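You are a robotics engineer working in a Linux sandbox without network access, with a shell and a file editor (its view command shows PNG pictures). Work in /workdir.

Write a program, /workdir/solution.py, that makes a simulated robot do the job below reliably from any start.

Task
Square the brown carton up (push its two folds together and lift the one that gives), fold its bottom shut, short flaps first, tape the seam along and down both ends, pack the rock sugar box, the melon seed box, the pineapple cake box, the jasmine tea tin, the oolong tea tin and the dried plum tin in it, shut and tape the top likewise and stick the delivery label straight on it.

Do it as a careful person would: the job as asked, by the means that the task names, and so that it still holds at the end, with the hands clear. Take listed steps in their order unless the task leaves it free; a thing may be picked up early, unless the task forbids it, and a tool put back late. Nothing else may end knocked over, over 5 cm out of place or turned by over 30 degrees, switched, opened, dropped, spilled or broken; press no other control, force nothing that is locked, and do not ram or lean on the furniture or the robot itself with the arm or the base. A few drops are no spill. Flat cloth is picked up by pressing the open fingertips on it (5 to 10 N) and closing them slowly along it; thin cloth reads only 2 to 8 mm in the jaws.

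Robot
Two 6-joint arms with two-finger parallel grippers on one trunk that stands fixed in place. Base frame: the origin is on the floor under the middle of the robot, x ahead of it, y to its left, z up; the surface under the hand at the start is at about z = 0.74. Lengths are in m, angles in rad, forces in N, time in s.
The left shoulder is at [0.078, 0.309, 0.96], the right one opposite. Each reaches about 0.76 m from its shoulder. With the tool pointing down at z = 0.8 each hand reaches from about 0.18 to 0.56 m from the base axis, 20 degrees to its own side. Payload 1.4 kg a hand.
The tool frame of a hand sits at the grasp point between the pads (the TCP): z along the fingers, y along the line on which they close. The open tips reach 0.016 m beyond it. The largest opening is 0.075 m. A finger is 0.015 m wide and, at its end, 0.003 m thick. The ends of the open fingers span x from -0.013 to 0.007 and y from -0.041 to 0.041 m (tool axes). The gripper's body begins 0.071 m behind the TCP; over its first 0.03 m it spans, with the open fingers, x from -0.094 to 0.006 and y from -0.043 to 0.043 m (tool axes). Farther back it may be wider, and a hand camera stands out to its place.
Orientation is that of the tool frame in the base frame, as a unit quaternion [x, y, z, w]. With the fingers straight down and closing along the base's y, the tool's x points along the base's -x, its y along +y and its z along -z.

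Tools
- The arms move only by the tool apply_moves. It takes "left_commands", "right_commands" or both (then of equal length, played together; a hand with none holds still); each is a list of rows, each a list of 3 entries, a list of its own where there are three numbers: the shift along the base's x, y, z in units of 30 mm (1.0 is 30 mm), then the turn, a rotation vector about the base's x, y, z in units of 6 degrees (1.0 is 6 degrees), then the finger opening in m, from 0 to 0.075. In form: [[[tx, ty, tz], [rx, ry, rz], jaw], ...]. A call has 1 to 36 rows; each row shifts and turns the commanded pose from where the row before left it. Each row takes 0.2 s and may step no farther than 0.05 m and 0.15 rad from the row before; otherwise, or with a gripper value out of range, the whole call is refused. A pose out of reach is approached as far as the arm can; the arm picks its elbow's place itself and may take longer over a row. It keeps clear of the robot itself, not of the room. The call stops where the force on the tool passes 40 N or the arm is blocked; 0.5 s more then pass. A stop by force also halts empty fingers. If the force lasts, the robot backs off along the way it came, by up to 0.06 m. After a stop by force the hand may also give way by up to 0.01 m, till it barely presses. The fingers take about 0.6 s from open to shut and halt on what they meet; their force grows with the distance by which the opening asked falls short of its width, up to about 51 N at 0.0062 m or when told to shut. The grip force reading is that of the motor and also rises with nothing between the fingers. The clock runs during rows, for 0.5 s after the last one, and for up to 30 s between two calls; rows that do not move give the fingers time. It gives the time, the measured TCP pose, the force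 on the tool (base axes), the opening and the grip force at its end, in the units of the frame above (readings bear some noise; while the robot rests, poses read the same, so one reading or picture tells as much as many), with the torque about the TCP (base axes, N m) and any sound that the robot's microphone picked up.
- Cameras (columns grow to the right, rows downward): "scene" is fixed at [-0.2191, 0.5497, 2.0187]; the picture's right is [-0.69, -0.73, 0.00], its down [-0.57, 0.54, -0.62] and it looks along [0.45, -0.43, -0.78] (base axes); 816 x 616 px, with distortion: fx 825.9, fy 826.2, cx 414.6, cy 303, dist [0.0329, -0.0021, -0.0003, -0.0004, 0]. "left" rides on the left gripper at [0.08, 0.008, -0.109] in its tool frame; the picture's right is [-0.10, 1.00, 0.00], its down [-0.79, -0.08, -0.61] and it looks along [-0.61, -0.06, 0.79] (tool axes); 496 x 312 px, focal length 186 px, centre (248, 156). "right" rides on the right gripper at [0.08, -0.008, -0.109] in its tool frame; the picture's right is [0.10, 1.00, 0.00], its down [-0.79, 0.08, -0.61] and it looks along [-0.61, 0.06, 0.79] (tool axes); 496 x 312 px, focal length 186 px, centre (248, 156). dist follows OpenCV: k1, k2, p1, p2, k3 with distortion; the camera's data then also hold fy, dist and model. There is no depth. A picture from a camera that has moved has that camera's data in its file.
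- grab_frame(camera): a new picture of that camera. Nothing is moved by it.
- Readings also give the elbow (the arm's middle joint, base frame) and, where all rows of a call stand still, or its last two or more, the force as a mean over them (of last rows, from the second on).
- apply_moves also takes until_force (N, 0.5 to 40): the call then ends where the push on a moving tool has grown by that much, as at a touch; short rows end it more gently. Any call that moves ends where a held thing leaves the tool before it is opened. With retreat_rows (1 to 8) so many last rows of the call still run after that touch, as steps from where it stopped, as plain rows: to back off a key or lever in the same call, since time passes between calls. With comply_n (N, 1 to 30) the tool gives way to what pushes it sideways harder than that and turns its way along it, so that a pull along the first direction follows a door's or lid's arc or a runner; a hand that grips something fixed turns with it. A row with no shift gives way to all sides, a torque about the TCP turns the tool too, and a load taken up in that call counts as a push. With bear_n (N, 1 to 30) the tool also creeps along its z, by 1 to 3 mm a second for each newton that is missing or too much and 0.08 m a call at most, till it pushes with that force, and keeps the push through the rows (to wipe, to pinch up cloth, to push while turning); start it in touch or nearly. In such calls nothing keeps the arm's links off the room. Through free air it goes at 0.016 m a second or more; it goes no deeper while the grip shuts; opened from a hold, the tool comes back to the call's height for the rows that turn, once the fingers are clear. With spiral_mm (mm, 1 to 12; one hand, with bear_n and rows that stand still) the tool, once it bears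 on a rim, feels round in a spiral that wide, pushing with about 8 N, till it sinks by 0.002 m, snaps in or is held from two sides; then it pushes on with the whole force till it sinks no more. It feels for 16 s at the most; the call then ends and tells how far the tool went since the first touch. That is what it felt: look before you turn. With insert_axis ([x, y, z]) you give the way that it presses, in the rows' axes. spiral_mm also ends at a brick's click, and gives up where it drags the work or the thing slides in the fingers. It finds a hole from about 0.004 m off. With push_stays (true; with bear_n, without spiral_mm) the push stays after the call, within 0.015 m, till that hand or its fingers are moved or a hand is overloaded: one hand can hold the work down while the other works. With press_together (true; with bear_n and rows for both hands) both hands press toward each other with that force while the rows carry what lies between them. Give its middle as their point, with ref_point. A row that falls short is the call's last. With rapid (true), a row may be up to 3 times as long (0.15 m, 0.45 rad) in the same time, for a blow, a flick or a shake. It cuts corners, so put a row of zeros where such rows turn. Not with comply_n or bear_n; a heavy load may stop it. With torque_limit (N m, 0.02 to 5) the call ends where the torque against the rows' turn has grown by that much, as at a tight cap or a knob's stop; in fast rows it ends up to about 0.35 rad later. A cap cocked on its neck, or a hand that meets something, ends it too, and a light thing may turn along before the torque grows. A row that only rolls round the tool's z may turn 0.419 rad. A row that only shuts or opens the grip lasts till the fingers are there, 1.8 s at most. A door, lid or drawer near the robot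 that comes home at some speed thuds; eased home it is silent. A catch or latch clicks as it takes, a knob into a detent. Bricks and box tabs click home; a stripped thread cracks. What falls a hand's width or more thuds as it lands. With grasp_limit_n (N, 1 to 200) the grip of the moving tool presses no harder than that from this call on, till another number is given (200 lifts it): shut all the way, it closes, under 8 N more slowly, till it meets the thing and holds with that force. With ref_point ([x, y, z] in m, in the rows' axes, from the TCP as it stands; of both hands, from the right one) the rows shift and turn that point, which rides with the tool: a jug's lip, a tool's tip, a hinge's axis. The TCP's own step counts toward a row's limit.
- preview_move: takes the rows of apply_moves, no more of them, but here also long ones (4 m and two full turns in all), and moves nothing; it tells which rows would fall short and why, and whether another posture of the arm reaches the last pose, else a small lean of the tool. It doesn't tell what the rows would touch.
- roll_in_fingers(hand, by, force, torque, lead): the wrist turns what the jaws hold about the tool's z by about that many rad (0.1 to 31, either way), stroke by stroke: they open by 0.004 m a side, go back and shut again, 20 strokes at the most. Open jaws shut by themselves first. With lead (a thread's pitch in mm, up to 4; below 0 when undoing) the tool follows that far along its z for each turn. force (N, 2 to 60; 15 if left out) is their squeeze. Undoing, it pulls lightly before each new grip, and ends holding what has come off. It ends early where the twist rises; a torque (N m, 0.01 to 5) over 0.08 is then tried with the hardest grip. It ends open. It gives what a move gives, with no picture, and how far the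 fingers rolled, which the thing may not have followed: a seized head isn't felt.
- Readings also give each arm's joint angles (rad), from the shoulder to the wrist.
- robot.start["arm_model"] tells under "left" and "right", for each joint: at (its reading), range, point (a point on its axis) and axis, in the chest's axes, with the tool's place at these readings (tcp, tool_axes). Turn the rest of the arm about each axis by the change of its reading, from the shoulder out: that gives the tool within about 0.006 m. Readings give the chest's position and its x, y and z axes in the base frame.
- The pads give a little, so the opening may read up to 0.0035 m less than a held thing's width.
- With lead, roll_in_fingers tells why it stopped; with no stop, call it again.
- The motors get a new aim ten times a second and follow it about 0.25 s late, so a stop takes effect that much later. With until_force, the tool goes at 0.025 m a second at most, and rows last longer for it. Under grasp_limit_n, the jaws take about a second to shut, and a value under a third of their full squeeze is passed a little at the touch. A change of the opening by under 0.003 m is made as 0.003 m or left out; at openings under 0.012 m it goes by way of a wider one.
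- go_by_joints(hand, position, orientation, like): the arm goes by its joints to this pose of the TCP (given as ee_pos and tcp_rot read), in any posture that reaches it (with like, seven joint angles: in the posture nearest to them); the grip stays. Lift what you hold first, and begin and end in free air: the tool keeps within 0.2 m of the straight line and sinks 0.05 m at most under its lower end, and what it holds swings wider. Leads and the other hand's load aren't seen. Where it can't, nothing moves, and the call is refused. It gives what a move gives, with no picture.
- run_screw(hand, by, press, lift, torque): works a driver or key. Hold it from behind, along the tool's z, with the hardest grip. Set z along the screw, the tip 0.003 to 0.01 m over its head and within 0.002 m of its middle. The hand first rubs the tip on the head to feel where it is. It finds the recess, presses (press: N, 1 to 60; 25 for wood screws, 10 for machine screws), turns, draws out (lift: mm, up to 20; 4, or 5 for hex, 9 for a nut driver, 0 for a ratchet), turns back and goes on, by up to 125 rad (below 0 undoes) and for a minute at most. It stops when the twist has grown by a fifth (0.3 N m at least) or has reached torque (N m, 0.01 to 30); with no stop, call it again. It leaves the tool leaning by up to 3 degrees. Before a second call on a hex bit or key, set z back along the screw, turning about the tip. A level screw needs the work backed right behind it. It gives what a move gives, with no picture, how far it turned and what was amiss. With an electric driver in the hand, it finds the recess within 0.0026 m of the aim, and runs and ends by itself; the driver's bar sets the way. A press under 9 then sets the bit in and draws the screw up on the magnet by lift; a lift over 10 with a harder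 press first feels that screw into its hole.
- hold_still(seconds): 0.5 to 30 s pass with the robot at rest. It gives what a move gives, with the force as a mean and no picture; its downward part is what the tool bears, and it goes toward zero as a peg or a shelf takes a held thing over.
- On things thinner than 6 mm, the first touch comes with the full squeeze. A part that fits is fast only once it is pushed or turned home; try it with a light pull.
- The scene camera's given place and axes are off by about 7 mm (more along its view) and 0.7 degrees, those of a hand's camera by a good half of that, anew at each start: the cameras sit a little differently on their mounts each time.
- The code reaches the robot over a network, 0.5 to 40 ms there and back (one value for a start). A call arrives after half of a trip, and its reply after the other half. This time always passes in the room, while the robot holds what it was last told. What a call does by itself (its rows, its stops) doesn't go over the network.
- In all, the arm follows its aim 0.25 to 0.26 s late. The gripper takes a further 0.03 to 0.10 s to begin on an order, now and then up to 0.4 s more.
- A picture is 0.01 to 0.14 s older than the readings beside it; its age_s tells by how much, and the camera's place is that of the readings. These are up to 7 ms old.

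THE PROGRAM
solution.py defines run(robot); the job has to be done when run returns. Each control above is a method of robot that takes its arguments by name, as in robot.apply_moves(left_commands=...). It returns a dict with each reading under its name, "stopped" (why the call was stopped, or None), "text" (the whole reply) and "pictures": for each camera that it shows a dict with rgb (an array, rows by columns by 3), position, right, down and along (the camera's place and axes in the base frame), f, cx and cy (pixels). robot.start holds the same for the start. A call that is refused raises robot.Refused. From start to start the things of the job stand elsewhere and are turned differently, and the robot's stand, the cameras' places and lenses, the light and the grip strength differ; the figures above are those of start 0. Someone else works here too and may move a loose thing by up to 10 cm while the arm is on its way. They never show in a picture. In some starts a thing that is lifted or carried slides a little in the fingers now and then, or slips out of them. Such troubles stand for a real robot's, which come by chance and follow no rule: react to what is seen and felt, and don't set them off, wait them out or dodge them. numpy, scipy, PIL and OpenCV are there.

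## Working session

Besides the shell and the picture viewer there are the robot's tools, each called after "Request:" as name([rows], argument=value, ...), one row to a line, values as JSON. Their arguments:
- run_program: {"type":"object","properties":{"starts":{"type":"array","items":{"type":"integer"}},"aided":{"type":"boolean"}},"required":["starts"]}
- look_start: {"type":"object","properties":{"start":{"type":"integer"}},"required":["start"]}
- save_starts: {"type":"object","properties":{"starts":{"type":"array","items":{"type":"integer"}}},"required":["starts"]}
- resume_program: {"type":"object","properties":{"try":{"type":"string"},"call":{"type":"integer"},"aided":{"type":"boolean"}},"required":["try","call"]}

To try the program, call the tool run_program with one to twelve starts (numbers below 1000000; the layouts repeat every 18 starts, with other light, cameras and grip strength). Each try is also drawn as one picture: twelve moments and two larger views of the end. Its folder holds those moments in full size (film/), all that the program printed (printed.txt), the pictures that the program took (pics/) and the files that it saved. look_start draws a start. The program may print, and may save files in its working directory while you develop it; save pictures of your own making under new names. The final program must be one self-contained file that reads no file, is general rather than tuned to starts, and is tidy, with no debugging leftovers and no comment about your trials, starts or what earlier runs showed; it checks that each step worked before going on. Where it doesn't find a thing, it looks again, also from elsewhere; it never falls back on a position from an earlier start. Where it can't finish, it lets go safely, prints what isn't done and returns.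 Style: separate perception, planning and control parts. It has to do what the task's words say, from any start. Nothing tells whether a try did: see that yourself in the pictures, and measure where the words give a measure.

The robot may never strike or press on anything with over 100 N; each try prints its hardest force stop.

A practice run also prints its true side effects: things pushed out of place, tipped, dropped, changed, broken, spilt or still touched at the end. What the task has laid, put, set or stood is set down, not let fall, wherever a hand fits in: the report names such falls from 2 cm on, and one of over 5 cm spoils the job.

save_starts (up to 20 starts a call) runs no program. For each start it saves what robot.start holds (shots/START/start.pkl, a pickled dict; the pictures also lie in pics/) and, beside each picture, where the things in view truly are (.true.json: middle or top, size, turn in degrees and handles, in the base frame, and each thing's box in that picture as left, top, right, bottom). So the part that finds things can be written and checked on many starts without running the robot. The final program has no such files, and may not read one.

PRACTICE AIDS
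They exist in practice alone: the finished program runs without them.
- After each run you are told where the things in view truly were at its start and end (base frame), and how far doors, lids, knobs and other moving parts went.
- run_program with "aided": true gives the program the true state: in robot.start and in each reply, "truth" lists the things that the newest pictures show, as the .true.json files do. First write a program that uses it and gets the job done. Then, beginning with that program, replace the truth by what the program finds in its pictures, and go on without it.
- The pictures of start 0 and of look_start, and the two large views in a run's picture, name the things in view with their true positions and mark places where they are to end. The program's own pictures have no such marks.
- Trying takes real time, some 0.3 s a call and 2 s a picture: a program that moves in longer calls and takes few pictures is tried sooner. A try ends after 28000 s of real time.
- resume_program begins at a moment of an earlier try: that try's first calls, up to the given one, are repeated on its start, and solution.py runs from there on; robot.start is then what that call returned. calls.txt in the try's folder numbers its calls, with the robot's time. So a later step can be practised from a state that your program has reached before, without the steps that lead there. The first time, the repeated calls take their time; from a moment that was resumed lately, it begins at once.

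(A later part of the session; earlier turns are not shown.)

```bash
cd /workdir; cat src/a_geometry.py src/b_arm.py src/c_things.py
```

```text
"""Set up a carton, tape its bottom, pack six goods, tape its top and label it.

The file has five parts: geometry, models (arm and things), perception, planning and control,
followed by the steps of the job. Lengths are in metres, forces in newtons and angles in degrees,
except joint angles and rotation vectors, which are in radians.
"""
import functools
import heapq
import itertools
import math
from dataclasses import dataclass, field, replace

import cv2
import numpy as np
from scipy.spatial.transform import Rotation

# ======================================================================================
# Geometry
# ======================================================================================

X, Y, Z = np.eye(3)
NONE = np.zeros(3)
TABLE = 0.74


def vec(*values):
    return np.array(values, float)


def norm(v):
    return float(np.linalg.norm(v))


def unit(v):
    return np.asarray(v, float) / norm(v)


def sin(degrees):
    return math.sin(math.radians(degrees))


def cos(degrees):
    return math.cos(math.radians(degrees))


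def heading(degrees):
    """Level unit vector at this azimuth."""
    return vec(cos(degrees), sin(degrees), 0)


def azimuth(v):
    return math.degrees(math.atan2(v[1], v[0]))


def wrap(degrees, period=360):
    return (degrees + period / 2) % period - period / 2


def at_height(p, z):
    return vec(p[0], p[1], z)


def from_rotvec(w):
    return cv2.Rodrigues(np.asarray(w, float))[0]


def to_rotvec(R):
    return Rotation.from_matrix(R).as_rotvec()


def turn(axis, degrees):
    return from_rotvec(unit(axis) * math.radians(degrees))


def frame(z, y):
    """Rotation whose z is given and whose y is as near as can be to the given one."""
    z = unit(z)
    y = unit(y - z * np.dot(y, z))
    return np.column_stack([np.cross(y, z), y, z])


def aim(toward, pitch, roll=0):
    """Tool frame with the fingers toward an azimuth, pitched below the level, closing level."""
    return frame(cos(pitch) * heading(toward) - sin(pitch) * Z, heading(toward + 90)) @ turn(Z, roll)


def box_distance(local, half, is_round):
    """Distance of points from a box or an upright cylinder about the origin; below 0 inside."""
    d = np.abs(local)
    d[..., 0] = np.where(is_round, np.hypot(d[..., 0], d[..., 1]), d[..., 0])
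    d[..., 1] *= np.logical_not(is_round)
    d -= half
    return np.linalg.norm(np.maximum(d, 0), axis=-1) + np.minimum(d.max(axis=-1), 0)


@dataclass
class Block:
    """An oriented box or cylinder: middle, half sizes and axes."""
    middle: np.ndarray
    half: np.ndarray
    axes: np.ndarray
    is_round: bool = False

    def distance(self, points):
        return box_distance((points - self.middle) @ self.axes, self.half, self.is_round)

    def corners(self):
        signs = np.array(list(itertools.product((-1, 1), repeat=3)))
        return self.middle + (signs * self.half) @ self.axes.T

    def rim(self):
        """Points along its edges."""
        if self.is_round:
            return self.middle + np.array([(heading(a) + up * Z) * self.half[[0, 0, 2]]
                                           for a in range(0, 360, 30) for up in (-1, 1)]) @ self.axes.T
        corners = self.corners()
        return np.vstack([np.linspace(corners[i], corners[i | bit], 2 + int(norm(corners[i] - corners[i | bit]) / 0.025))
                          for i in range(8) for bit in (1, 2, 4) if not i & bit])


def standing_block(place, size, yaw=0.0, foot=TABLE):
    return Block(at_height(place, foot + size[2] / 2), np.asarray(size, float) / 2, turn(Z, yaw))


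# ======================================================================================
# Models: the arms
# ======================================================================================

LEFT, RIGHT = 'left', 'right'
SIDE = {LEFT: 1, RIGHT: -1}
OTHER = {LEFT: RIGHT, RIGHT: LEFT}
OPEN = 0.075
TIP = vec(-0.003, 0, 0.016)                 # end of the fingers, in the tool frame
CAMERA = vec(0.08, 0, -0.109)
WRIST_TO_TCP = vec(0.044, 0, 0.1664)
UPPER_ARM, FOREARM, WRIST_LINK = 0.264, vec(0.245, 0, 0.06), 0.074
FLANGE = np.array([[0, 0, 1], [0, 1, 0], [-1, 0, 0.0]])
JOINT_MIN = vec(-2.583, -1.536, 0.035, -1.536, 0.17, -2.059)   # joint 5 is kept off its singular ends
JOINT_MAX = vec(3.019, 2.059, 3.054, 1.536, 2.97, 2.059)
STIFFNESS = vec(80, 80, 80, 10, 10, 10)     # N m per radian
HEAD = Block(vec(-0.005, 0, 1.495), vec(0.07, 0.105, 0.05), np.eye(3))
TRUNK = Block(vec(0, 0, 0.86), vec(0.15, 0.4, 0.04), np.eye(3))
MAST = Block(vec(-0.03, 0, 1.2), vec(0.03, 0.03, 0.3), np.eye(3))


def arm_base(hand):
    return vec(0.06, 0.3 * SIDE[hand], 0.96)


def ideal_chain(hand, q):
    """Joint places, joint axes, the axes of the forearm and the pose of the tool, as the robot reckons them."""
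    s = SIDE[hand]
    A1 = from_rotvec(-s * q[0] * Z)
    A2 = A1 @ from_rotvec(q[1] * Y)
    A3 = A2 @ from_rotvec((q[2] - math.pi / 2) * Y)
    A4 = A3 @ from_rotvec(q[3] * Y)
    A5 = A4 @ from_rotvec(s * (q[4] - math.pi / 2) * Z)
    R = A5 @ from_rotvec(-s * q[5] * X) @ FLANGE
    shoulder = arm_base(hand) + 0.02 * A1[:, 0]
    elbow = shoulder + UPPER_ARM * A2[:, 2]
    bend = elbow + A3 @ FOREARM
    wrist = bend + WRIST_LINK * A4[:, 0]
    places = np.array([arm_base(hand), shoulder, elbow, bend, wrist, wrist])
    axes = np.array([-s * Z, A1[:, 1], A1[:, 1], A1[:, 1], s * A4[:, 2], -s * A5[:, 0]])
    return places, axes, A3, wrist + R @ WRIST_TO_TCP, R


def ideal_pose(hand, q):
    return ideal_chain(hand, q)[3:]


def ideal_joints(hand, p, R):
    """Joint angles for a tool pose, and how much farther the arm could stretch."""
    s = SIDE[hand]
    w = p - R @ WRIST_TO_TCP - arm_base(hand)
    swing = math.atan2(w[1], w[0])
    A = from_rotvec(swing * Z)
    z = A.T @ R[:, 2]
    yaw = math.asin(min(1, max(-1, z[1])))
    pitch = math.atan2(-z[2], z[0])
    if pitch < -math.pi / 2:
        pitch += 2 * math.pi
    out = math.hypot(w[0], w[1]) - 0.02 - WRIST_LINK * math.cos(pitch)
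    up = w[2] + WRIST_LINK * math.sin(pitch)
    span, lower = math.hypot(out, up), math.hypot(FOREARM[0], FOREARM[2])
    fold = math.acos(min(1, max(-1, (span ** 2 - UPPER_ARM ** 2 - lower ** 2) / (2 * UPPER_ARM * lower))))
    q2 = math.atan2(out, up) - math.atan2(lower * math.sin(fold), UPPER_ARM + lower * math.cos(fold))
    q3 = fold + math.atan2(FOREARM[2], FOREARM[0])
    B = (A @ from_rotvec(pitch * Y) @ from_rotvec(yaw * Z)).T @ R @ FLANGE.T
    q = vec(-s * swing, q2, q3, pitch - q2 - q3 + math.pi / 2, math.pi / 2 + s * yaw,
            -s * math.atan2(B[2, 1], B[1, 1]))
    return q, UPPER_ARM + lower - span


def joint_room(q):
    return min((q - JOINT_MIN).min(), (JOINT_MAX - q).min())


def sag(q):
    """How far the joints give under the arm's own weight without the motors reading it."""
    wrist = 1.1 * math.sin(q[1] + q[2] + q[3])
    elbow = wrist + 4.9 * math.sin(q[1] + q[2] - 0.24)
    return vec(0, 0.0014 * (elbow + 9 * math.sin(q[1])), 0.0014 * elbow, 0.0096 * wrist, 0, 0)


FINGER_BALLS = np.array([[-0.003, 0.001, 0.012, 0.004], [-0.007, 0.003, -0.002, 0.007], [-0.003, 0.005, -0.022, 0.009],
                         [-0.025, 0.005, -0.016, 0.009], [-0.005, 0.009, -0.042, 0.011], [-0.03, 0.008, -0.038, 0.012],
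                         [-0.055, 0.008, -0.037, 0.011]]
                        + [[x, 0.012, -0.06, 0.013] for x in (-0.005, -0.031, -0.057, -0.083)])
PALM_BALLS = np.array([[x, y, -0.088, 0.02] for x in (-0.076, -0.044, -0.012) for y in (-0.024, 0, 0.024)]
                      + [[-0.044, 0, -0.125, 0.034], [*CAMERA, 0.02], [0.045, 0, -0.125, 0.012],
                         [0.015, 0, -0.135, 0.012]])
TIP_BALLS, BOTH_FINGERS = 6, 2 * len(FINGER_BALLS)
FINGER_CORNERS = np.array([[x, y, 0.016] for x in (-0.013, 0.007) for y in (0, 0.003)]
                          + [[0.007, 0, -0.07], [0.007, 0.025, -0.07], [0.007, 0.025, -0.05], [-0.065, 0, -0.035],
                             [-0.065, 0.02, -0.05]])


def hand_balls(jaw):
    """The gripper as balls (x, y, z, radius) in the tool frame, the TIP_BALLS of the fingers' ends first."""
    finger = FINGER_BALLS + vec(0, jaw / 2, 0, 0)
    return np.vstack([np.stack([finger, finger * vec(1, -1, 1, 1)], axis=1).reshape(-1, 4), PALM_BALLS])


class Arm:
    """An arm as it truly stands, in terms of the joint angles that its motors read.

    Its errors are six joint offsets and the shift of the tool in a middling posture.
    """

    def __init__(self, hand, errors=(0,) * 9):
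        self.hand, self.offsets, self.shift = hand, vec(*errors[:6]), NONE
        middling = vec(0.38, 0.15 * SIDE[hand], 0.82)
        self.shift = middling + errors[6:9] - self.pose(ideal_joints(hand, middling, aim(0, 90))[0])[0]

    def chain(self, q):
        places, axes, forearm, p, R = ideal_chain(self.hand, q + self.offsets + sag(q))
        return places + self.shift, axes, forearm, p + self.shift, R

    def pose(self, q):
        return self.chain(q)[3:]

    def joints(self, p, R):
        """Joint angles for a tool pose, and the room left to the nearest limit (below 0: out of reach)."""
        q, stretch = ideal_joints(self.hand, p - self.shift, R)
        q = q - self.offsets - sag(q - self.offsets)
        return q, min(joint_room(q), 10 * stretch)

    def aims(self, waypoint, load=None):
        """The joint aims that make the soft arm hold a waypoint, and the room left to their limits."""
        q, room = self.joints(waypoint.p, waypoint.R)
        pushes = [(waypoint.force, waypoint.p if waypoint.point is None else waypoint.point)]
        if load is not None:
            pushes.append((load.weight * Z, waypoint.p + waypoint.R @ load.centre))
        elif not waypoint.force.any() and not waypoint.torque.any():
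            return q, room
        places, axes = self.chain(q)[:2]
        moments = sum(np.cross(point - places, force) for force, point in pushes) + waypoint.torque
        q = q + (axes * moments).sum(axis=1) / STIFFNESS
        return q, min(room, joint_room(q))

    def balls(self, q, jaw, load=None):
        """The gripper, what it holds and the links, as balls in the base frame."""
        (_, shoulder, elbow, bend, wrist, _), axes, forearm, p, R = self.chain(q)
        tool = hand_balls(jaw) if load is None else np.vstack([hand_balls(jaw), load.balls])
        root = elbow + FOREARM[2] * forearm[:, 2]
        links = [[*(wrist + out * SIDE[self.hand] * axes[4]), 0.033] for out in (0, 0.045, 0.077)] + [[*bend, 0.045]]
        links += [[*(root + (bend - root) * t), 0.038] for t in (0.8, 0.6, 0.4, 0.2)] + [[*(root + elbow) / 2, 0.06]]
        links += [[*(shoulder + (elbow - shoulder) * t), 0.045] for t in (0.75, 0.5, 0.25)] + [[*shoulder, 0.06]]
        return np.vstack([np.column_stack([p + tool[:, :3] @ R.T, tool[:, 3]]), links])


@dataclass
class Load:
    """What a hand holds: its weight, centre of mass and balls, in the tool frame."""
    weight: float
    centre: np.ndarray
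    balls: np.ndarray


@dataclass
class Waypoint:
    """Where the tool is to be, and the force (at a point) and torque that it is to exert there."""
    p: np.ndarray
    R: np.ndarray
    jaw: float = 0.0
    force: np.ndarray = field(default_factory=NONE.copy)
    point: np.ndarray = None
    torque: np.ndarray = field(default_factory=NONE.copy)

    def shifted(self, by, **changes):
        point = None if self.point is None else self.point + by
        return replace(self, p=self.p + by, point=point, **changes)

    def turned(self, Q, pivot, **changes):
        point = None if self.point is None else pivot + Q @ (self.point - pivot)
        return replace(self, p=pivot + Q @ (self.p - pivot), R=Q @ self.R, point=point, **changes)


def fingertip(point, R, force=NONE, jaw=0.0):
    """Waypoint that has the end of the fingers at a point."""
    return Waypoint(point - R @ TIP, R, jaw, force, point)


def pressing(point, R, push, jaw=0.0):
    """Waypoint that has the lowest corner of the fingers bear down on a point."""
    return fingertip(point + 0.01 * abs(R[2, 0]) * Z, R, -push * Z, jaw)


# ======================================================================================
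# Models: the things
# ======================================================================================

class Prism:
    """A convex prism about the origin, from its outline (anticlockwise) and its height along z."""

    def __init__(self, outline, height):
        n = len(outline)
        self.corners = np.array([[*p, z] for z in (-height / 2, height / 2) for p in outline])
        along = np.roll(outline, -1, axis=0) - np.asarray(outline)
        self.normals = np.array([unit(vec(d[1], -d[0], 0)) for d in along] + [-Z, Z])
        self.offsets = (self.corners @ self.normals.T).max(axis=0)
        # each edge: its two corners and its two faces
        self.edges = np.array([edge for i in range(n) for edge in (
            (i, (i + 1) % n, i, n), (n + i, n + (i + 1) % n, i, n + 1), (i, n + i, i, (i - 1) % n))])


@functools.cache
def cuboid(x, y, z):
    return Prism([(-x / 2, -y / 2), (x / 2, -y / 2), (x / 2, y / 2), (-x / 2, y / 2)], z)


@functools.cache
def cylinder(diameter, height):
    return Prism([0.503 * diameter * heading(a)[:2] for a in range(0, 360, 15)], height)


@dataclass
class Solid:
    """A prism in its place. One without a colour is not looked for, it only hides others."""
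    shape: Prism
    middle: np.ndarray
    axes: np.ndarray
    colour: str = None

    def block(self):
        return Block(self.middle, self.shape.corners.max(axis=0), self.axes, len(self.shape.corners) > 8)

    def moved(self, R, p):
        return replace(self, middle=p + R @ self.middle, axes=R @ self.axes)

    def reach_of_rays(self, origin, directions):
        """How far each ray goes before it enters; infinite where it misses."""
        normals = self.shape.normals @ self.axes.T
        rate = directions @ normals.T
        crossing = (self.shape.offsets - normals @ (origin - self.middle)) / np.where(rate == 0, 1e-12, rate)
        enter = np.where(rate < 0, crossing, -np.inf).max(axis=1)
        leave = np.where(rate >= 0, crossing, np.inf).min(axis=1)
        return np.where((enter < leave) & (enter > 0), enter, np.inf)


def solids_of(things):
    return [solid for thing in things for solid in thing.solids()]


def blocks_of(things):
    return [solid.block() for solid in solids_of(things)]


@dataclass
class Good:
    """One of the goods: place is under its middle, and its first size lies along yaw."""
    name: str
    colour: str
    size: tuple
    is_round: bool
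    place: np.ndarray = None
    yaw: float = 0.0

    def middle(self):
        return self.place + self.size[2] / 2 * Z

    def solids(self):
        shape = cylinder(*self.size[1:]) if self.is_round else cuboid(*self.size)
        return [Solid(shape, self.middle(), turn(Z, self.yaw), self.colour)]


GOODS = [Good('rock sugar box', 'blue', (0.048, 0.066, 0.036), False),
         Good('melon seed box', 'yellow', (0.05, 0.068, 0.038), False),
         Good('pineapple cake box', 'orange', (0.05, 0.062, 0.03), False),
         Good('jasmine tea tin', 'green', (0.052, 0.052, 0.04), True),
         Good('oolong tea tin', 'red', (0.052, 0.052, 0.04), True),
         Good('dried plum tin', 'purple', (0.05, 0.05, 0.034), True)]

HALF_LENGTH, HALF_WIDTH = 0.1115, 0.0763    # from the middle of the carton to the middles of its walls
BOARD, FLAP = 0.0035, 0.075
LONG_HINGE, SHORT_HINGE = 0.051, 0.047      # from the middle of the walls' height
NEAR, FAR = 'near', 'far'
SHORT_FLAPS, LONG_FLAPS = (LEFT, RIGHT), (NEAR, FAR)
UNFOLDED, SHUT = (dict.fromkeys(SHORT_FLAPS + LONG_FLAPS, angle) for angle in (0.0, 90.0))


@dataclass
class Carton:
    """The carton, with its length along yaw (to the robot's right) and place under its middle.

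    The flaps are those of the end that is worked on: it is up, or toward the robot where the carton
    lies. The other end is taped shut or has its flaps straight. Shear is 90 where it is square.
    """
    place: np.ndarray
    yaw: float
    lying: bool = False
    taped: bool = False
    shear: float = 90.0
    flaps: dict = field(default_factory=UNFOLDED.copy)

    @property
    def along(self):
        return heading(self.yaw)

    @property
    def across(self):
        return heading(self.yaw + 90)

    def point(self, along=0.0, across=0.0, up=0.0):
        return self.place + along * self.along + across * self.across + up * Z

    def axes(self):
        """Its length, its width and the way to the end that is worked on."""
        return np.column_stack([self.along, Z, -self.across] if self.lying else [self.along, self.across, Z])

    def middle(self):
        if self.lying:
            return self.point(up=HALF_WIDTH * sin(self.shear) + BOARD / 2)
        return self.point(up=LONG_HINGE + (BOARD / 2 if self.taped else FLAP))

    def is_shut(self):
        return bool(min(self.flaps.values()) > 80)

    def balance(self):
        """The centre of mass of the empty carton."""
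        return self.middle() + 0.014 * (self.taped - self.is_shut()) * self.axes()[:, 2]

    def top(self):
        """The middle of the seam once the upper flaps are shut."""
        return self.middle() + (LONG_HINGE + BOARD / 2) * Z

    def wall(self, side):
        """The middle of a wall, the way along it and the way inward."""
        length, width, end = self.axes().T
        slant = cos(self.shear) * length + sin(self.shear) * width
        offset, way = {NEAR: (-HALF_WIDTH * slant, length), FAR: (HALF_WIDTH * slant, -length),
                       LEFT: (-HALF_LENGTH * length, -slant), RIGHT: (HALF_LENGTH * length, slant)}[side]
        return self.middle() + offset, way, np.cross(end, way)

    def hinge(self, side):
        """The middle of a flap's crease, the way along it and the way inward."""
        middle, way, inward = self.wall(side)
        return middle + (LONG_HINGE if side in LONG_FLAPS else SHORT_HINGE) * self.axes()[:, 2], way, inward

    def hull(self):
        upper = FLAP * cos(min(90, *self.flaps.values()))
        lower = 0 if self.taped else FLAP
        half = vec(HALF_LENGTH + HALF_WIDTH * abs(cos(self.shear)), HALF_WIDTH, LONG_HINGE + (upper + lower) / 2)
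        return Block(self.middle() + (upper - lower) / 2 * self.axes()[:, 2], half + BOARD / 2, self.axes())

    def flattened(self):
        """The lying carton pressed flat about its left fold."""
        return FlatCarton(self.point(FlatCarton.size[0] / 2 - HALF_LENGTH - HALF_WIDTH * cos(self.shear)), self.yaw)

    def with_flaps(self, **angles):
        return replace(self, flaps={**self.flaps, **angles})

    def solids(self):
        end, solids = self.axes()[:, 2], []
        for side, angle in self.flaps.items():
            middle, way, inward = self.wall(side)
            half, hinge = (HALF_LENGTH, LONG_HINGE) if side in LONG_FLAPS else (HALF_WIDTH, SHORT_HINGE)
            solids.append(Solid(cuboid(2 * half + BOARD, 2 * hinge, BOARD), middle,
                                np.column_stack([way, end, -inward]), 'brown'))
            for sign, fold in ((1, angle), (-1, 90 * self.taped)):
                out = sign * cos(fold) * end + sin(fold) * inward
                solids.append(Solid(cuboid(2 * half - BOARD, FLAP, BOARD), middle + sign * hinge * end + FLAP / 2 * out,
                                    np.column_stack([way, out, np.cross(way, out)]), 'brown'))
        return solids


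@dataclass
class FlatCarton:
    """The carton as it comes, with its two outer folds along yaw from its middle."""
    place: np.ndarray
    yaw: float
    size = (0.37, 2 * (LONG_HINGE + FLAP), 0.01)
    lying, shear = True, 0.0

    def flattened(self):
        return self

    def fold(self, side):
        return self.place - SIDE[side] * self.size[0] / 2 * heading(self.yaw)

    def hull(self):
        return standing_block(self.place, self.size, self.yaw)

    def opened(self, shear):
        """The carton opened up about its left fold."""
        place = self.fold(LEFT) + (HALF_LENGTH + HALF_WIDTH * cos(shear)) * heading(self.yaw)
        return Carton(place, self.yaw, lying=True, shear=shear)

    def solids(self):
        return [Solid(cuboid(*self.size), self.place + self.size[2] / 2 * Z, turn(Z, self.yaw), 'brown')]


LABEL_SIZE = (0.114, 0.076, 0.0004)
LABEL_LEVEL, LABEL_OVERHANG = TABLE + 0.075, 0.03


@dataclass
class Feeder:
    """The label feeder; place is under the label's middle, and yaw points away from its free end."""
    place: np.ndarray
    yaw: float
    loaded: bool = True

    def free_end(self):
        return at_height(self.place, LABEL_LEVEL) - LABEL_SIZE[0] / 2 * heading(self.yaw)

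    def solids(self):
        R = turn(Z, self.yaw)
        body = Solid(cuboid(0.108, 0.119, 0.074), self.place + R @ vec(0.03, 0, 0.037), R, 'dark')
        return [body] + [Solid(cuboid(*LABEL_SIZE), at_height(self.place, LABEL_LEVEL), R, 'white')] * self.loaded


GUN_LEVEL = 0.029                           # half its thickness
GUN_ROLL, GUN_ROLLER = vec(0.0375, 0.0085, 0), vec(0.1425, -0.0515, 0)
GUN_HANDLE = vec(-0.087, -0.0185, 0)


@dataclass
class Gun:
    """The tape gun, lying on its side, with its head toward yaw."""
    place: np.ndarray
    yaw: float

    def pose(self):
        return self.place + GUN_LEVEL * Z, turn(Z, self.yaw)

    def solids(self):
        p, R = self.pose()
        parts = [(cylinder(0.108, 0.05), GUN_ROLL, 'brown'), (cylinder(0.076, 0.002), GUN_ROLL + 0.025 * Z, 'red'),
                 (cuboid(0.128, 0.022, 0.031), GUN_HANDLE, 'red'), (cylinder(0.022, 0.052), GUN_ROLLER, 'dark'),
                 (cuboid(0.06, 0.04, 0.058), vec(0.11, -0.03, 0), None)]
        return [Solid(shape, p + R @ middle, R, colour) for shape, middle, colour in parts]
```

```bash
cd /workdir; cat src/e_travel.py src/f0_plan.py src/f1_carton.py
```

```text
# ======================================================================================
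# Planning: free ways
# ======================================================================================

ROBOT_BODY = [standing_block(vec(0, 0), (0.31, 0.82, 0.9), foot=0), replace(MAST, half=MAST.half + 0.01), HEAD]
PARKED = vec(-0.55, -0.35, 1.55, 1.3, math.pi / 2, 0)
TRAVEL_MARGIN = 0.03


class Trouble(Exception):
    """A step didn't go as it should."""


class Space:
    """What one arm has to keep clear of; its fingers and its load may touch the work."""

    def __init__(self, arm, blocks, others=None, load=None, work=()):
        self.arm, self.others, self.load, self.work = arm, others, load, len(work)
        blocks = [*work, *blocks, *ROBOT_BODY]
        self.middles = np.array([b.middle for b in blocks])
        self.halves = np.array([b.half for b in blocks])
        self.axes = np.array([b.axes for b in blocks])
        self.rounds = np.array([[b.is_round] for b in blocks])

    def clearance(self, q, jaw, fingers=True):
        """Least distance of the arm from anything; the fingers may be left out where they are to touch."""
        balls = self.arm.balls(q, jaw, self.load)[:-4]
        points, radii = balls[:, :3], balls[:, 3]
        gaps = box_distance((points[None] - self.middles[:, None]) @ self.axes, self.halves[:, None], self.rounds) - radii
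        gaps[:self.work, :BOTH_FINGERS] = gaps[:self.work, BOTH_FINGERS + len(PALM_BALLS):-9] = 1
        least = min(gaps[:, 0 if fingers else TIP_BALLS:].min(), (points[:, 2] - radii)[0 if fingers else TIP_BALLS:].min() - TABLE)
        least = min(least, (np.linalg.norm(points[:-3] - arm_base(self.arm.hand), axis=1) - radii[:-3]).min() - 0.082)
        if self.others is not None:
            apart = np.linalg.norm(points[:, None] - self.others[:, :3], axis=-1)
            least = min(least, (apart - radii[:, None] - self.others[:, 3]).min())
        return least


def plan_travel(space, start, goal, jaw):
    """Joint postures from start to goal, with clear straight joint moves between them."""
    arm = space.arm
    ends = [(q, space.clearance(q, jaw) - 0.003) for q in (start, goal)]

    def is_clear(q):
        needed = min(TRAVEL_MARGIN, *(c + 0.04 * np.abs(q - end).max() for end, c in ends))
        return space.clearance(q, jaw) >= needed

    def is_free(a, b):
        steps = int(np.abs((b - a) * vec(1, 1, 1, 0.6, 0.6, 0.5)).max() / 0.025) + 2
        order = sorted(range(1, steps), key=lambda i: -(i & -i))
        return all(is_clear(a + (b - a) * i / steps) for i in order)

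    if is_free(start, goal):
        return [start, goal]
    nodes = [start, goal, PARKED]
    for q in (start, goal):
        p, R = arm.pose(q)
        for back, up in ((0.04, 0), (0.08, 0), (0, 0.05), (0.04, 0.05), (0, 0.11), (0.08, 0.1), (0.04, 0.18)):
            via, room = arm.joints(p - back * R[:, 2] + up * Z, R)
            if room > 0.02:
                nodes.append(via)
        nodes += [q - vec(0, lift, 0, 0, 0, 0) for lift in (0.15, 0.35, 0.7)]
    chance = np.random.default_rng(0)
    blocked, free = {(0, 1), (1, 0)}, set()
    for spread in (0.0, 0.2, 0.35, 0.6):
        for _ in range(40 if spread else 0):
            q = start + (goal - start) * chance.choice([0, 1, chance.random()]) + chance.normal(0, spread, 6)
            nodes.append(np.clip(q - vec(0, spread, 0, 0, 0, 0), JOINT_MIN + 0.2, JOINT_MAX - 0.2))
        nodes[2:] = [q for q in nodes[2:] if is_clear(q) and arm.joints(*arm.pose(q))[1] > 0]
        for _ in range(400):
            way = shortest_way(nodes, blocked)
            if way is None:
                break
            for a, b in zip(way, way[1:]):
                if (a, b) not in free and not is_free(nodes[a], nodes[b]):
                    blocked |= {(a, b), (b, a)}
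                    break
                free.add((a, b))
            else:
                return [nodes[i] for i in way]
    raise Trouble(f'no free way for the {arm.hand} arm')


def shortest_way(nodes, blocked):
    """Indices of the shortest chain from node 0 to node 1 that uses no blocked pair."""
    nodes = np.array(nodes)
    lengths = np.linalg.norm(nodes[:, None] - nodes, axis=-1) + 0.1
    queue, done = [(0.0, 0.0, [0])], set()
    while queue:
        _, cost, way = heapq.heappop(queue)
        last = way[-1]
        if last == 1:
            return way
        if last not in done:
            done.add(last)
            for i in range(len(nodes)):
                if i not in done and (last, i) not in blocked:
                    total = cost + lengths[last, i]
                    heapq.heappush(queue, (total + lengths[i, 1], total, way + [i]))
    return None


def merit(space, waypoints, fingers=False):
    """How comfortable a chain of waypoints is, in joint room and clearance; below 0 it can't be done."""
    worst = 1.0
    for w in waypoints:
        worst = min(worst, space.arm.aims(w, space.load)[1] / 0.3)
        if worst < 0:
            break
        worst = min(worst, space.clearance(space.arm.joints(w.p, w.R)[0], w.jaw, fingers) / 0.02)
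    return worst


def best_of(options, score, what):
    """The option with the highest score; the first among equals."""
    top, best = max(((score(option), option) for option in options), key=lambda pair: pair[0])
    if top < 0:
        raise Trouble(f'no way to {what}')
    return best


# ======================================================================================
# Planning: viewpoints
# ======================================================================================

SIGHT = vec(-sin(20), 0, cos(20))       # a line of sight of a hand's camera that passes clear of the fingers


def viewpoints(space, target, distances, pitches, rolls=(0,), step=30):
    """Comfortable postures from which the hand's camera looks at a target."""
    ahead = azimuth(target - arm_base(space.arm.hand))
    for distance, pitch, roll, swing in itertools.product(distances, pitches, rolls, range(-90, 91, step)):
        R = aim(ahead + swing, pitch, roll)
        q, room = space.arm.joints(target - R @ (distance * SIGHT + CAMERA), R)
        if room > 0.12 and space.clearance(q, OPEN) > 0.025:
            yield q


def parking_posture(arm, scene, blocks):
    """A folded posture in which the arm hides least of the table from the scene camera."""
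    spots = scene.project(np.array(list(itertools.product(np.arange(0.25, 0.7, 0.03), np.arange(-0.6, 0.3, 0.03), [0.8]))))

    def score(q):
        view = replace(scene, hidden=np.zeros_like(scene.hidden))
        view.hide_balls(arm.balls(q, OPEN))
        return view.is_open(spots).mean() - 0.02 * norm(q - PARKED) if Space(arm, blocks).clearance(q, OPEN) > 0.03 else -1

    return best_of((PARKED + vec(swing, -back, 0.6 * back, 0, 0, 0) for swing in (0, -0.35, -0.7, 0.4, 0.8)
                    for back in (0, 0.4)), score, 'park')


def watching(space, target, scene, start):
    """A near posture that looks at a target from another side than the scene camera, and leaves it in its view."""
    to_scene = unit(scene - target)

    def score(q):
        balls = space.arm.balls(q, OPEN)
        off_line = np.linalg.norm(np.cross(balls[:, :3] - target, to_scene), axis=1) - balls[:, 3]
        p, R = space.arm.pose(q)
        return 10 * min(off_line.min(), 0.15) - max(0.5, unit(p + R @ CAMERA - target) @ to_scene) - 0.05 * norm(q - start)

    return max(viewpoints(space, target, (0.3, 0.37), (50, 70, 90), (-40, 0, 40)), key=score, default=None)


def varied_viewpoints(space, targets):
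    """A posture for each target, as unlike each other as can be."""
    chosen = []
    for target in targets:
        options = list(viewpoints(space, target, (0.28, 0.36, 0.45), (15, 35, 55, 75, 95), (-90, -45, 0, 45, 90)))
        if options:
            def novelty(q):
                far = norm(space.arm.pose(q)[0] - target)
                return min([norm((q - other) * vec(2, 1, 1, 1, 1, 0.7)) for other in chosen] + [2.0]) - 4 * far
            chosen.append(max(options, key=novelty))
    return chosen


# ======================================================================================
# Planning: manoeuvres and where to do them
# ======================================================================================

@dataclass
class Leg:
    """A part of a manoeuvre: waypoints by hand, for one hand or for both in step."""
    chains: dict
    speed: float = 0.08     # 0 for any free way to the waypoint
    rows: int = 1           # at least so many to each waypoint
    exact: bool = False     # what friction leaves of the error is taken out at its end
    hold: float = 0.0       # seconds to stay at its end
    width: tuple = None     # the opening has to end between these
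    slack: float = 0.04     # the hands have to end this near to their waypoints
    sound: str = None       # what has to be heard during it
    after: object = None    # how the thing that is worked on stands at its end
    swept: tuple = ()       # blocks that have to be clear of the other things


def reach(hand, waypoint):
    return Leg({hand: [waypoint]}, 0)


def move(hand, *waypoints, **details):
    return Leg({hand: list(waypoints)}, **details)


def both(*pairs, **details):
    return Leg({hand: [pair[hand] for pair in pairs] for hand in SIDE}, **details)


def pinch_card(hand, waypoint):
    return move(hand, replace(waypoint, jaw=0), rows=4, width=(0.0005, 0.007))


def release(hand, waypoint, **details):
    return move(hand, waypoint, rows=3, **details)


class Planner:
    """Rates manoeuvres with a thing, given the arms, their postures and loads, and the other things."""

    def __init__(self, arms, postures, loads, blocks, table):
        self.arms, self.loads, self.blocks, self.table = arms, loads, blocks, table
        self.resting = {hand: arms[hand].balls(postures[hand], OPEN, loads[hand]) for hand in SIDE}
        self.rim = np.vstack([block.rim() for block in blocks + ROBOT_BODY])
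        self.rim = self.rim[(self.rim[:, 2] > TABLE - 0.01) & (self.rim[:, 0] < 0.85)]

    def room_for(self, *blocks):
        return min(block.distance(self.rim).min() for block in blocks)

    def footing(self, carton):
        """How safely the carton stands there: on the table and clear of the other things."""
        hull = carton.hull()
        stands_on = carton.place + (hull.corners() - hull.middle) * (0.5 if carton.lying else 1.0)
        return min(self.room_for(hull), self.table.room_at(stands_on).min()) / 0.025

    def rate(self, legs, thing, floor=0.0):
        """How comfortable a manoeuvre is, in joint room and clearance; the rating stops once it is under floor."""
        worst = min([1.0] + [self.room_for(*leg.swept) / 0.02 for leg in legs if leg.swept])
        for leg in legs:
            for hand, chain in leg.chains.items():
                for waypoint in chain:
                    if worst < floor:
                        return worst
                    worst = min(worst, self.arms[hand].aims(waypoint, self.loads[hand])[1] / 0.3)
        balls, work = dict(self.resting), blocks_of([thing])
        for leg in legs:
            later = work if leg.after is None else blocks_of([leg.after])
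            spaces = {hand: Space(self.arms[hand], self.blocks + work * (leg.speed == 0), None, self.loads[hand],
                                  work if later is work else ()) for hand in leg.chains}
            for waypoints in zip(*leg.chains.values()):
                for (hand, space), w in zip(spaces.items(), waypoints):
                    if worst < floor:
                        return worst
                    q = space.arm.joints(w.p, w.R)[0]
                    space.others, balls[hand] = balls[OTHER[hand]], space.arm.balls(q, w.jaw, space.load)
                    worst = min(worst, space.clearance(q, w.jaw, leg.speed == 0) / 0.02)
            work = later
        return worst

    def choose(self, options, thing, floor=0.0, enough=0.6):
        """The first way that is comfortable enough or else the best, and its rating; None if none is above floor."""
        best = None
        for legs in options:
            rating = self.rate(legs, thing, floor)
            if rating > floor:
                best, floor = legs, rating
                if rating >= enough:
                    break
        return best, floor

    def station(self, carton, wish, yaws, work, enough=0.5):
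        """Where the carton should stand for some work, as near to a wished-for place and yaw as is comfortable.

        work(carton) gives each manoeuvre that is to be done there as its options and the carton at its start.
        """
        stations = [replace(carton, place=vec(x, y, TABLE), yaw=yaw)
                    for x in np.arange(0.24, 0.58, 0.015) for y in np.arange(-0.36, 0.06, 0.015) for yaw in yaws]
        stations.sort(key=lambda c: norm(c.place - wish.place) + 0.003 * abs(c.yaw - wish.yaw))
        best, floor = None, 0.0
        for station in [carton] + stations:
            rating = self.footing(station)
            for options, start in work(station) if rating > floor + 0.05 else ():
                legs, found = self.choose(options, start, floor + 0.05, min(rating, enough))
                rating = min(rating, found if legs else -1)
                if legs is None:
                    break
            if rating > floor + 0.05:
                best, floor = station, rating
                if rating >= enough:
                    break
        if best is None:
            raise Trouble('there is no room to work on the carton')
        return best, floor


# ======================================================================================
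# Planning: opening the carton and moving it about
# ======================================================================================

# The angle of the right wall, and the push along it that keeps the carton opening.
SQUEEZE = [(0, 15), (2, 27), (6, 28), (10, 27), (15, 25), (20, 22), (30, 15), (42, 12), (54, 10), (66, 10), (78, 10),
           (90, 10), (100, 9)]


def between(a, b, step=0.03):
    """A thing on its way from one place to another, the ends included."""
    spin = wrap(b.yaw - a.yaw)
    count = 2 + int(max(norm(b.place - a.place) / step, abs(spin) / 10))
    return [replace(a, place=a.place + (b.place - a.place) * t, yaw=a.yaw + spin * t) for t in np.linspace(0, 1, count)]


def riding(waypoint, a, b):
    """A waypoint that goes along with a thing from one place to another."""
    return waypoint.turned(turn(Z, b.yaw - a.yaw), a.place).shifted(b.place - a.place)


def inward(hand, yaw, lean, slant):
    """Tool frame with the fingers down, leaning toward the other hand along yaw and slanting away from the robot."""
    return aim(yaw + 90, 90 - slant) @ turn(X, SIDE[hand] * lean)


def sliding(flat, goal):
    """Ways to slide the flat carton to a goal, with a fingertip bearing on each half."""
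    for slant, lean in itertools.product((10, 25), (15, 30)):
        top = {hand: pressing(flat.place - SIDE[hand] * 0.11 * heading(flat.yaw) + flat.size[2] * Z,
                              inward(hand, flat.yaw, lean, slant), 0) for hand in SIDE}
        end = {hand: riding(top[hand], flat, goal) for hand in SIDE}
        drag = {hand: 2.2 * (end[hand].p - top[hand].p) / max(0.02, norm(end[hand].p - top[hand].p)) for hand in SIDE}
        yield [*(reach(hand, top[hand].shifted(0.07 * Z)) for hand in SIDE),
               both({hand: w.shifted(0.01 * Z) for hand, w in top.items()}),
               both({hand: replace(w, force=-5 * Z) for hand, w in top.items()}, rows=3),
               both(*({hand: replace(riding(w, flat, c), force=drag[hand] - 5 * Z) for hand, w in top.items()}
                      for c in between(flat, goal)), speed=0.05, rows=2, after=goal),
               both(end, {hand: w.shifted(0.07 * Z) for hand, w in end.items()}, rows=3)]


def squaring(flat, start=0.0):
    """Ways to push the two folds together, lift the right one and bend the creases well past square.

    The carton may stand open by some angle at the start.
    """
    along, ahead, corner = heading(flat.yaw), heading(flat.yaw + 90), flat.fold(RIGHT) - 0.15 * heading(flat.yaw)
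    swept = (standing_block(flat.place - 0.02 * along, (0.41, flat.size[1], 0.16), flat.yaw),
             standing_block(flat.fold(LEFT) - 0.055 * along, (0.11, flat.size[1], 0.11), flat.yaw, TABLE + 0.05))

    def out(angle):
        return cos(angle) * along + sin(angle) * Z

    for offset, slant in itertools.product((0, -0.03, 0.03), (20, 32)):
        def lifting(angle, push):
            R = inward(RIGHT, flat.yaw, -np.interp(angle, [20, 90], [0, 15]), slant + min(angle, 90) / 18)
            tip = corner + 0.15 * out(angle) + offset * ahead + np.interp(angle, [0, 10, 90], [0.007, -0.004, -0.004]) * Z
            force = -push * out(angle) + min(2.7, 0.2 * angle) * out(angle + 90)
            return fingertip(tip + np.interp(angle, [20, 90], [0.004, 0.009]) * along, R, force)

        def squeezing(angle, push):
            right = lifting(angle, push)
            against = max(0, -right.force @ along)
            return {LEFT: replace(stop, force=0.85 * against * along - (3 + against / 3) * Z), RIGHT: right}

        def bending(angle, push):
            return pressing(corner + 0.153 * out(angle) - 0.1 * along + BOARD * Z,
                            inward(LEFT, flat.yaw, 48, slant), push)

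        stop = pressing(flat.fold(LEFT) - 0.008 * along + offset * ahead, inward(LEFT, flat.yaw, 32, slant - 10), 0)
        beside = {LEFT: stop.shifted(0.008 * Z), RIGHT: lifting(start, 0).shifted((0.012 + start / 4000) * along)}
        clear = stop.shifted(0.21 * Z - 0.03 * along)
        yield [*(reach(hand, beside[hand].shifted(0.07 * Z)) for hand in SIDE),
               both(beside, exact=True, swept=swept),
               both(squeezing(start, 3), rows=4),
               both(*(squeezing(*stage) for stage in SQUEEZE if stage[0] >= start), rows=4, after=flat.opened(90)),
               move(LEFT, stop.shifted(0.004 * Z), stop.shifted(0.05 * Z - 0.025 * along), clear,
                    bending(90, 0).shifted(0.03 * Z), bending(90, 0), speed=0.1),
               move(LEFT, bending(90, 7), rows=4),
               both(*({LEFT: bending(angle, 7), RIGHT: lifting(angle + 6, 2)} for angle in (100, 110)),
                    rows=4, after=flat.opened(110)),
               both(*({LEFT: bending(angle, 6), RIGHT: lifting(110, 0).shifted(far * out(40))}
                      for angle, far in ((120, 0.02), (130, 0.05), (137, 0.08))), rows=4, hold=12, after=flat.opened(135)),
               move(LEFT, bending(130, 3), bending(115, 2), bending(100, 1), bending(90, 0), bending(85, 0).shifted(0.05 * Z),
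                    rows=3, after=flat.opened(85))]


def dragging(carton, goal):
    """Ways to pinch an upright long flap and slide the carton to a goal."""
    way = between(carton, goal)
    for pitch, along, side, flip, hand in itertools.product((85, 65, 45), (0, -0.06, 0.06), LONG_FLAPS, (0, 180), SIDE):
        if carton.flaps[side] < 20:
            grasp = on_flap(carton, side, Waypoint(carton.hinge(side)[0] + (FLAP - 0.015) * Z + along * carton.along,
                                                   aim(carton.yaw + flip, pitch), 0.04))
            end = riding(grasp, carton, goal)
            yield [reach(hand, grasp.shifted(0.07 * Z)), move(hand, grasp), pinch_card(hand, grasp),
                   move(hand, *(replace(riding(grasp, carton, c), jaw=0, force=0.5 * Z) for c in way), speed=0.06,
                        after=goal, swept=[c.hull() for c in way[1:]]),
                   release(hand, end), move(hand, end.shifted(0.07 * Z))]


def squeezed(point, yaw, lean, slant, push, gap=0.0, lift=0.0, skew=NONE):
    """Both hands with their fingertips at the carton's ends, level with a point in its middle but for a skew."""
    return {hand: fingertip(point - SIDE[hand] * ((HALF_LENGTH + 0.005 + gap) * heading(yaw) + skew),
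                            inward(hand, yaw, lean, slant), SIDE[hand] * push * heading(yaw) + lift * Z) for hand in SIDE}


def shoving(carton, goal):
    """Ways to slide the shut carton to a goal between the fingertips of both hands."""
    way, height = between(carton, goal), carton.top()[2] - TABLE - 0.022
    for lean, slant in itertools.product((35, 22), (20, 0, 40)):
        def at(c, push, gap=0.0, up=0.0):
            return squeezed(c.point(up=height + up), c.yaw, lean, slant, push, gap)

        yield [*(reach(hand, at(carton, 0, 0.025, 0.05)[hand]) for hand in SIDE),
               both(at(carton, 0, 0.015), at(carton, 4), rows=3),
               both(*(at(c, 4, 0, 0.002) for c in way), at(goal, 4), rows=2, after=goal, swept=[c.hull() for c in way[1:]]),
               both(at(goal, 0, 0.02), at(goal, 0, 0.025, 0.05), rows=2)]


def rolling(carton):
    """Ways to take the carton between the fingertips at its centre of mass and roll it over its far edge.

    The hands turn it through most of the way in the air; the table takes it round the rest.
    """
    grip, hull = carton.balance(), carton.hull()
    high, back = grip[2] - TABLE, ((hull.corners() - grip) @ carton.across).max()
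    radius, start = math.hypot(back, high), azimuth((-back, high))
    after = replace(carton, lying=False) if carton.lying else replace(carton, lying=True, taped=True, flaps=UNFOLDED)
    bear = 2 if after.taped else 1      # the open flaps take less
    for drift, lean, first in itertools.product((0, -0.02, -0.04), (42, 33), (65, 55)):
        def at(point, turned, push, gap=0.0, lift=0.0):
            """An untaped carton tends to fold up again; a skewed grip holds it square."""
            skew = (0 if after.taped else 0.007) * (cos(turned) * Z + sin(turned) * carton.across)
            return squeezed(point, carton.yaw, lean, max(5, first - turned), push, gap, lift, skew)

        spin, edge = first - 5, at_height(grip, TABLE) + (drift - high) * carton.across
        arc = {turned: edge + radius * (cos(start - turned) * carton.across + sin(start - turned) * Z)
               for turned in (spin, (spin + 90) / 2, 90)}
        after = replace(after, place=at_height(after.place + arc[90] - after.balance(), TABLE))
        through_air = [at(at_height(grip + (arc[spin] - grip) * t, TABLE + radius * sin(start - spin * t) + 0.008),
                          spin * t, 9, lift=0.7) for t in np.linspace(0.2, 1, 5)]
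        over_edge = [at(arc[turned], turned, 9, lift=-bear) for turned in (*arc, 90)]
        upper = standing_block(grip + drift / 2 * carton.across, (0.23, 2 * radius, 0.2), carton.yaw, TABLE + 0.09)
        yield [*(reach(hand, at(grip + 0.07 * Z, 15, 0, 0.035)[hand]) for hand in SIDE),
               both(at(grip, 0, 0, 0.012), exact=True),
               both(at(grip, 0, 3), at(grip, 0, 9), rows=3, slack=0.012),
               both(*through_air, *over_edge, speed=0.06, rows=3, after=after, swept=(upper, after.hull())),
               both(at(arc[90], 90, 0), at(arc[90], 90, 0, 0.015), rows=3),
               both(at(arc[90] + 0.07 * Z, first - 25, 0, 0.04))]
```

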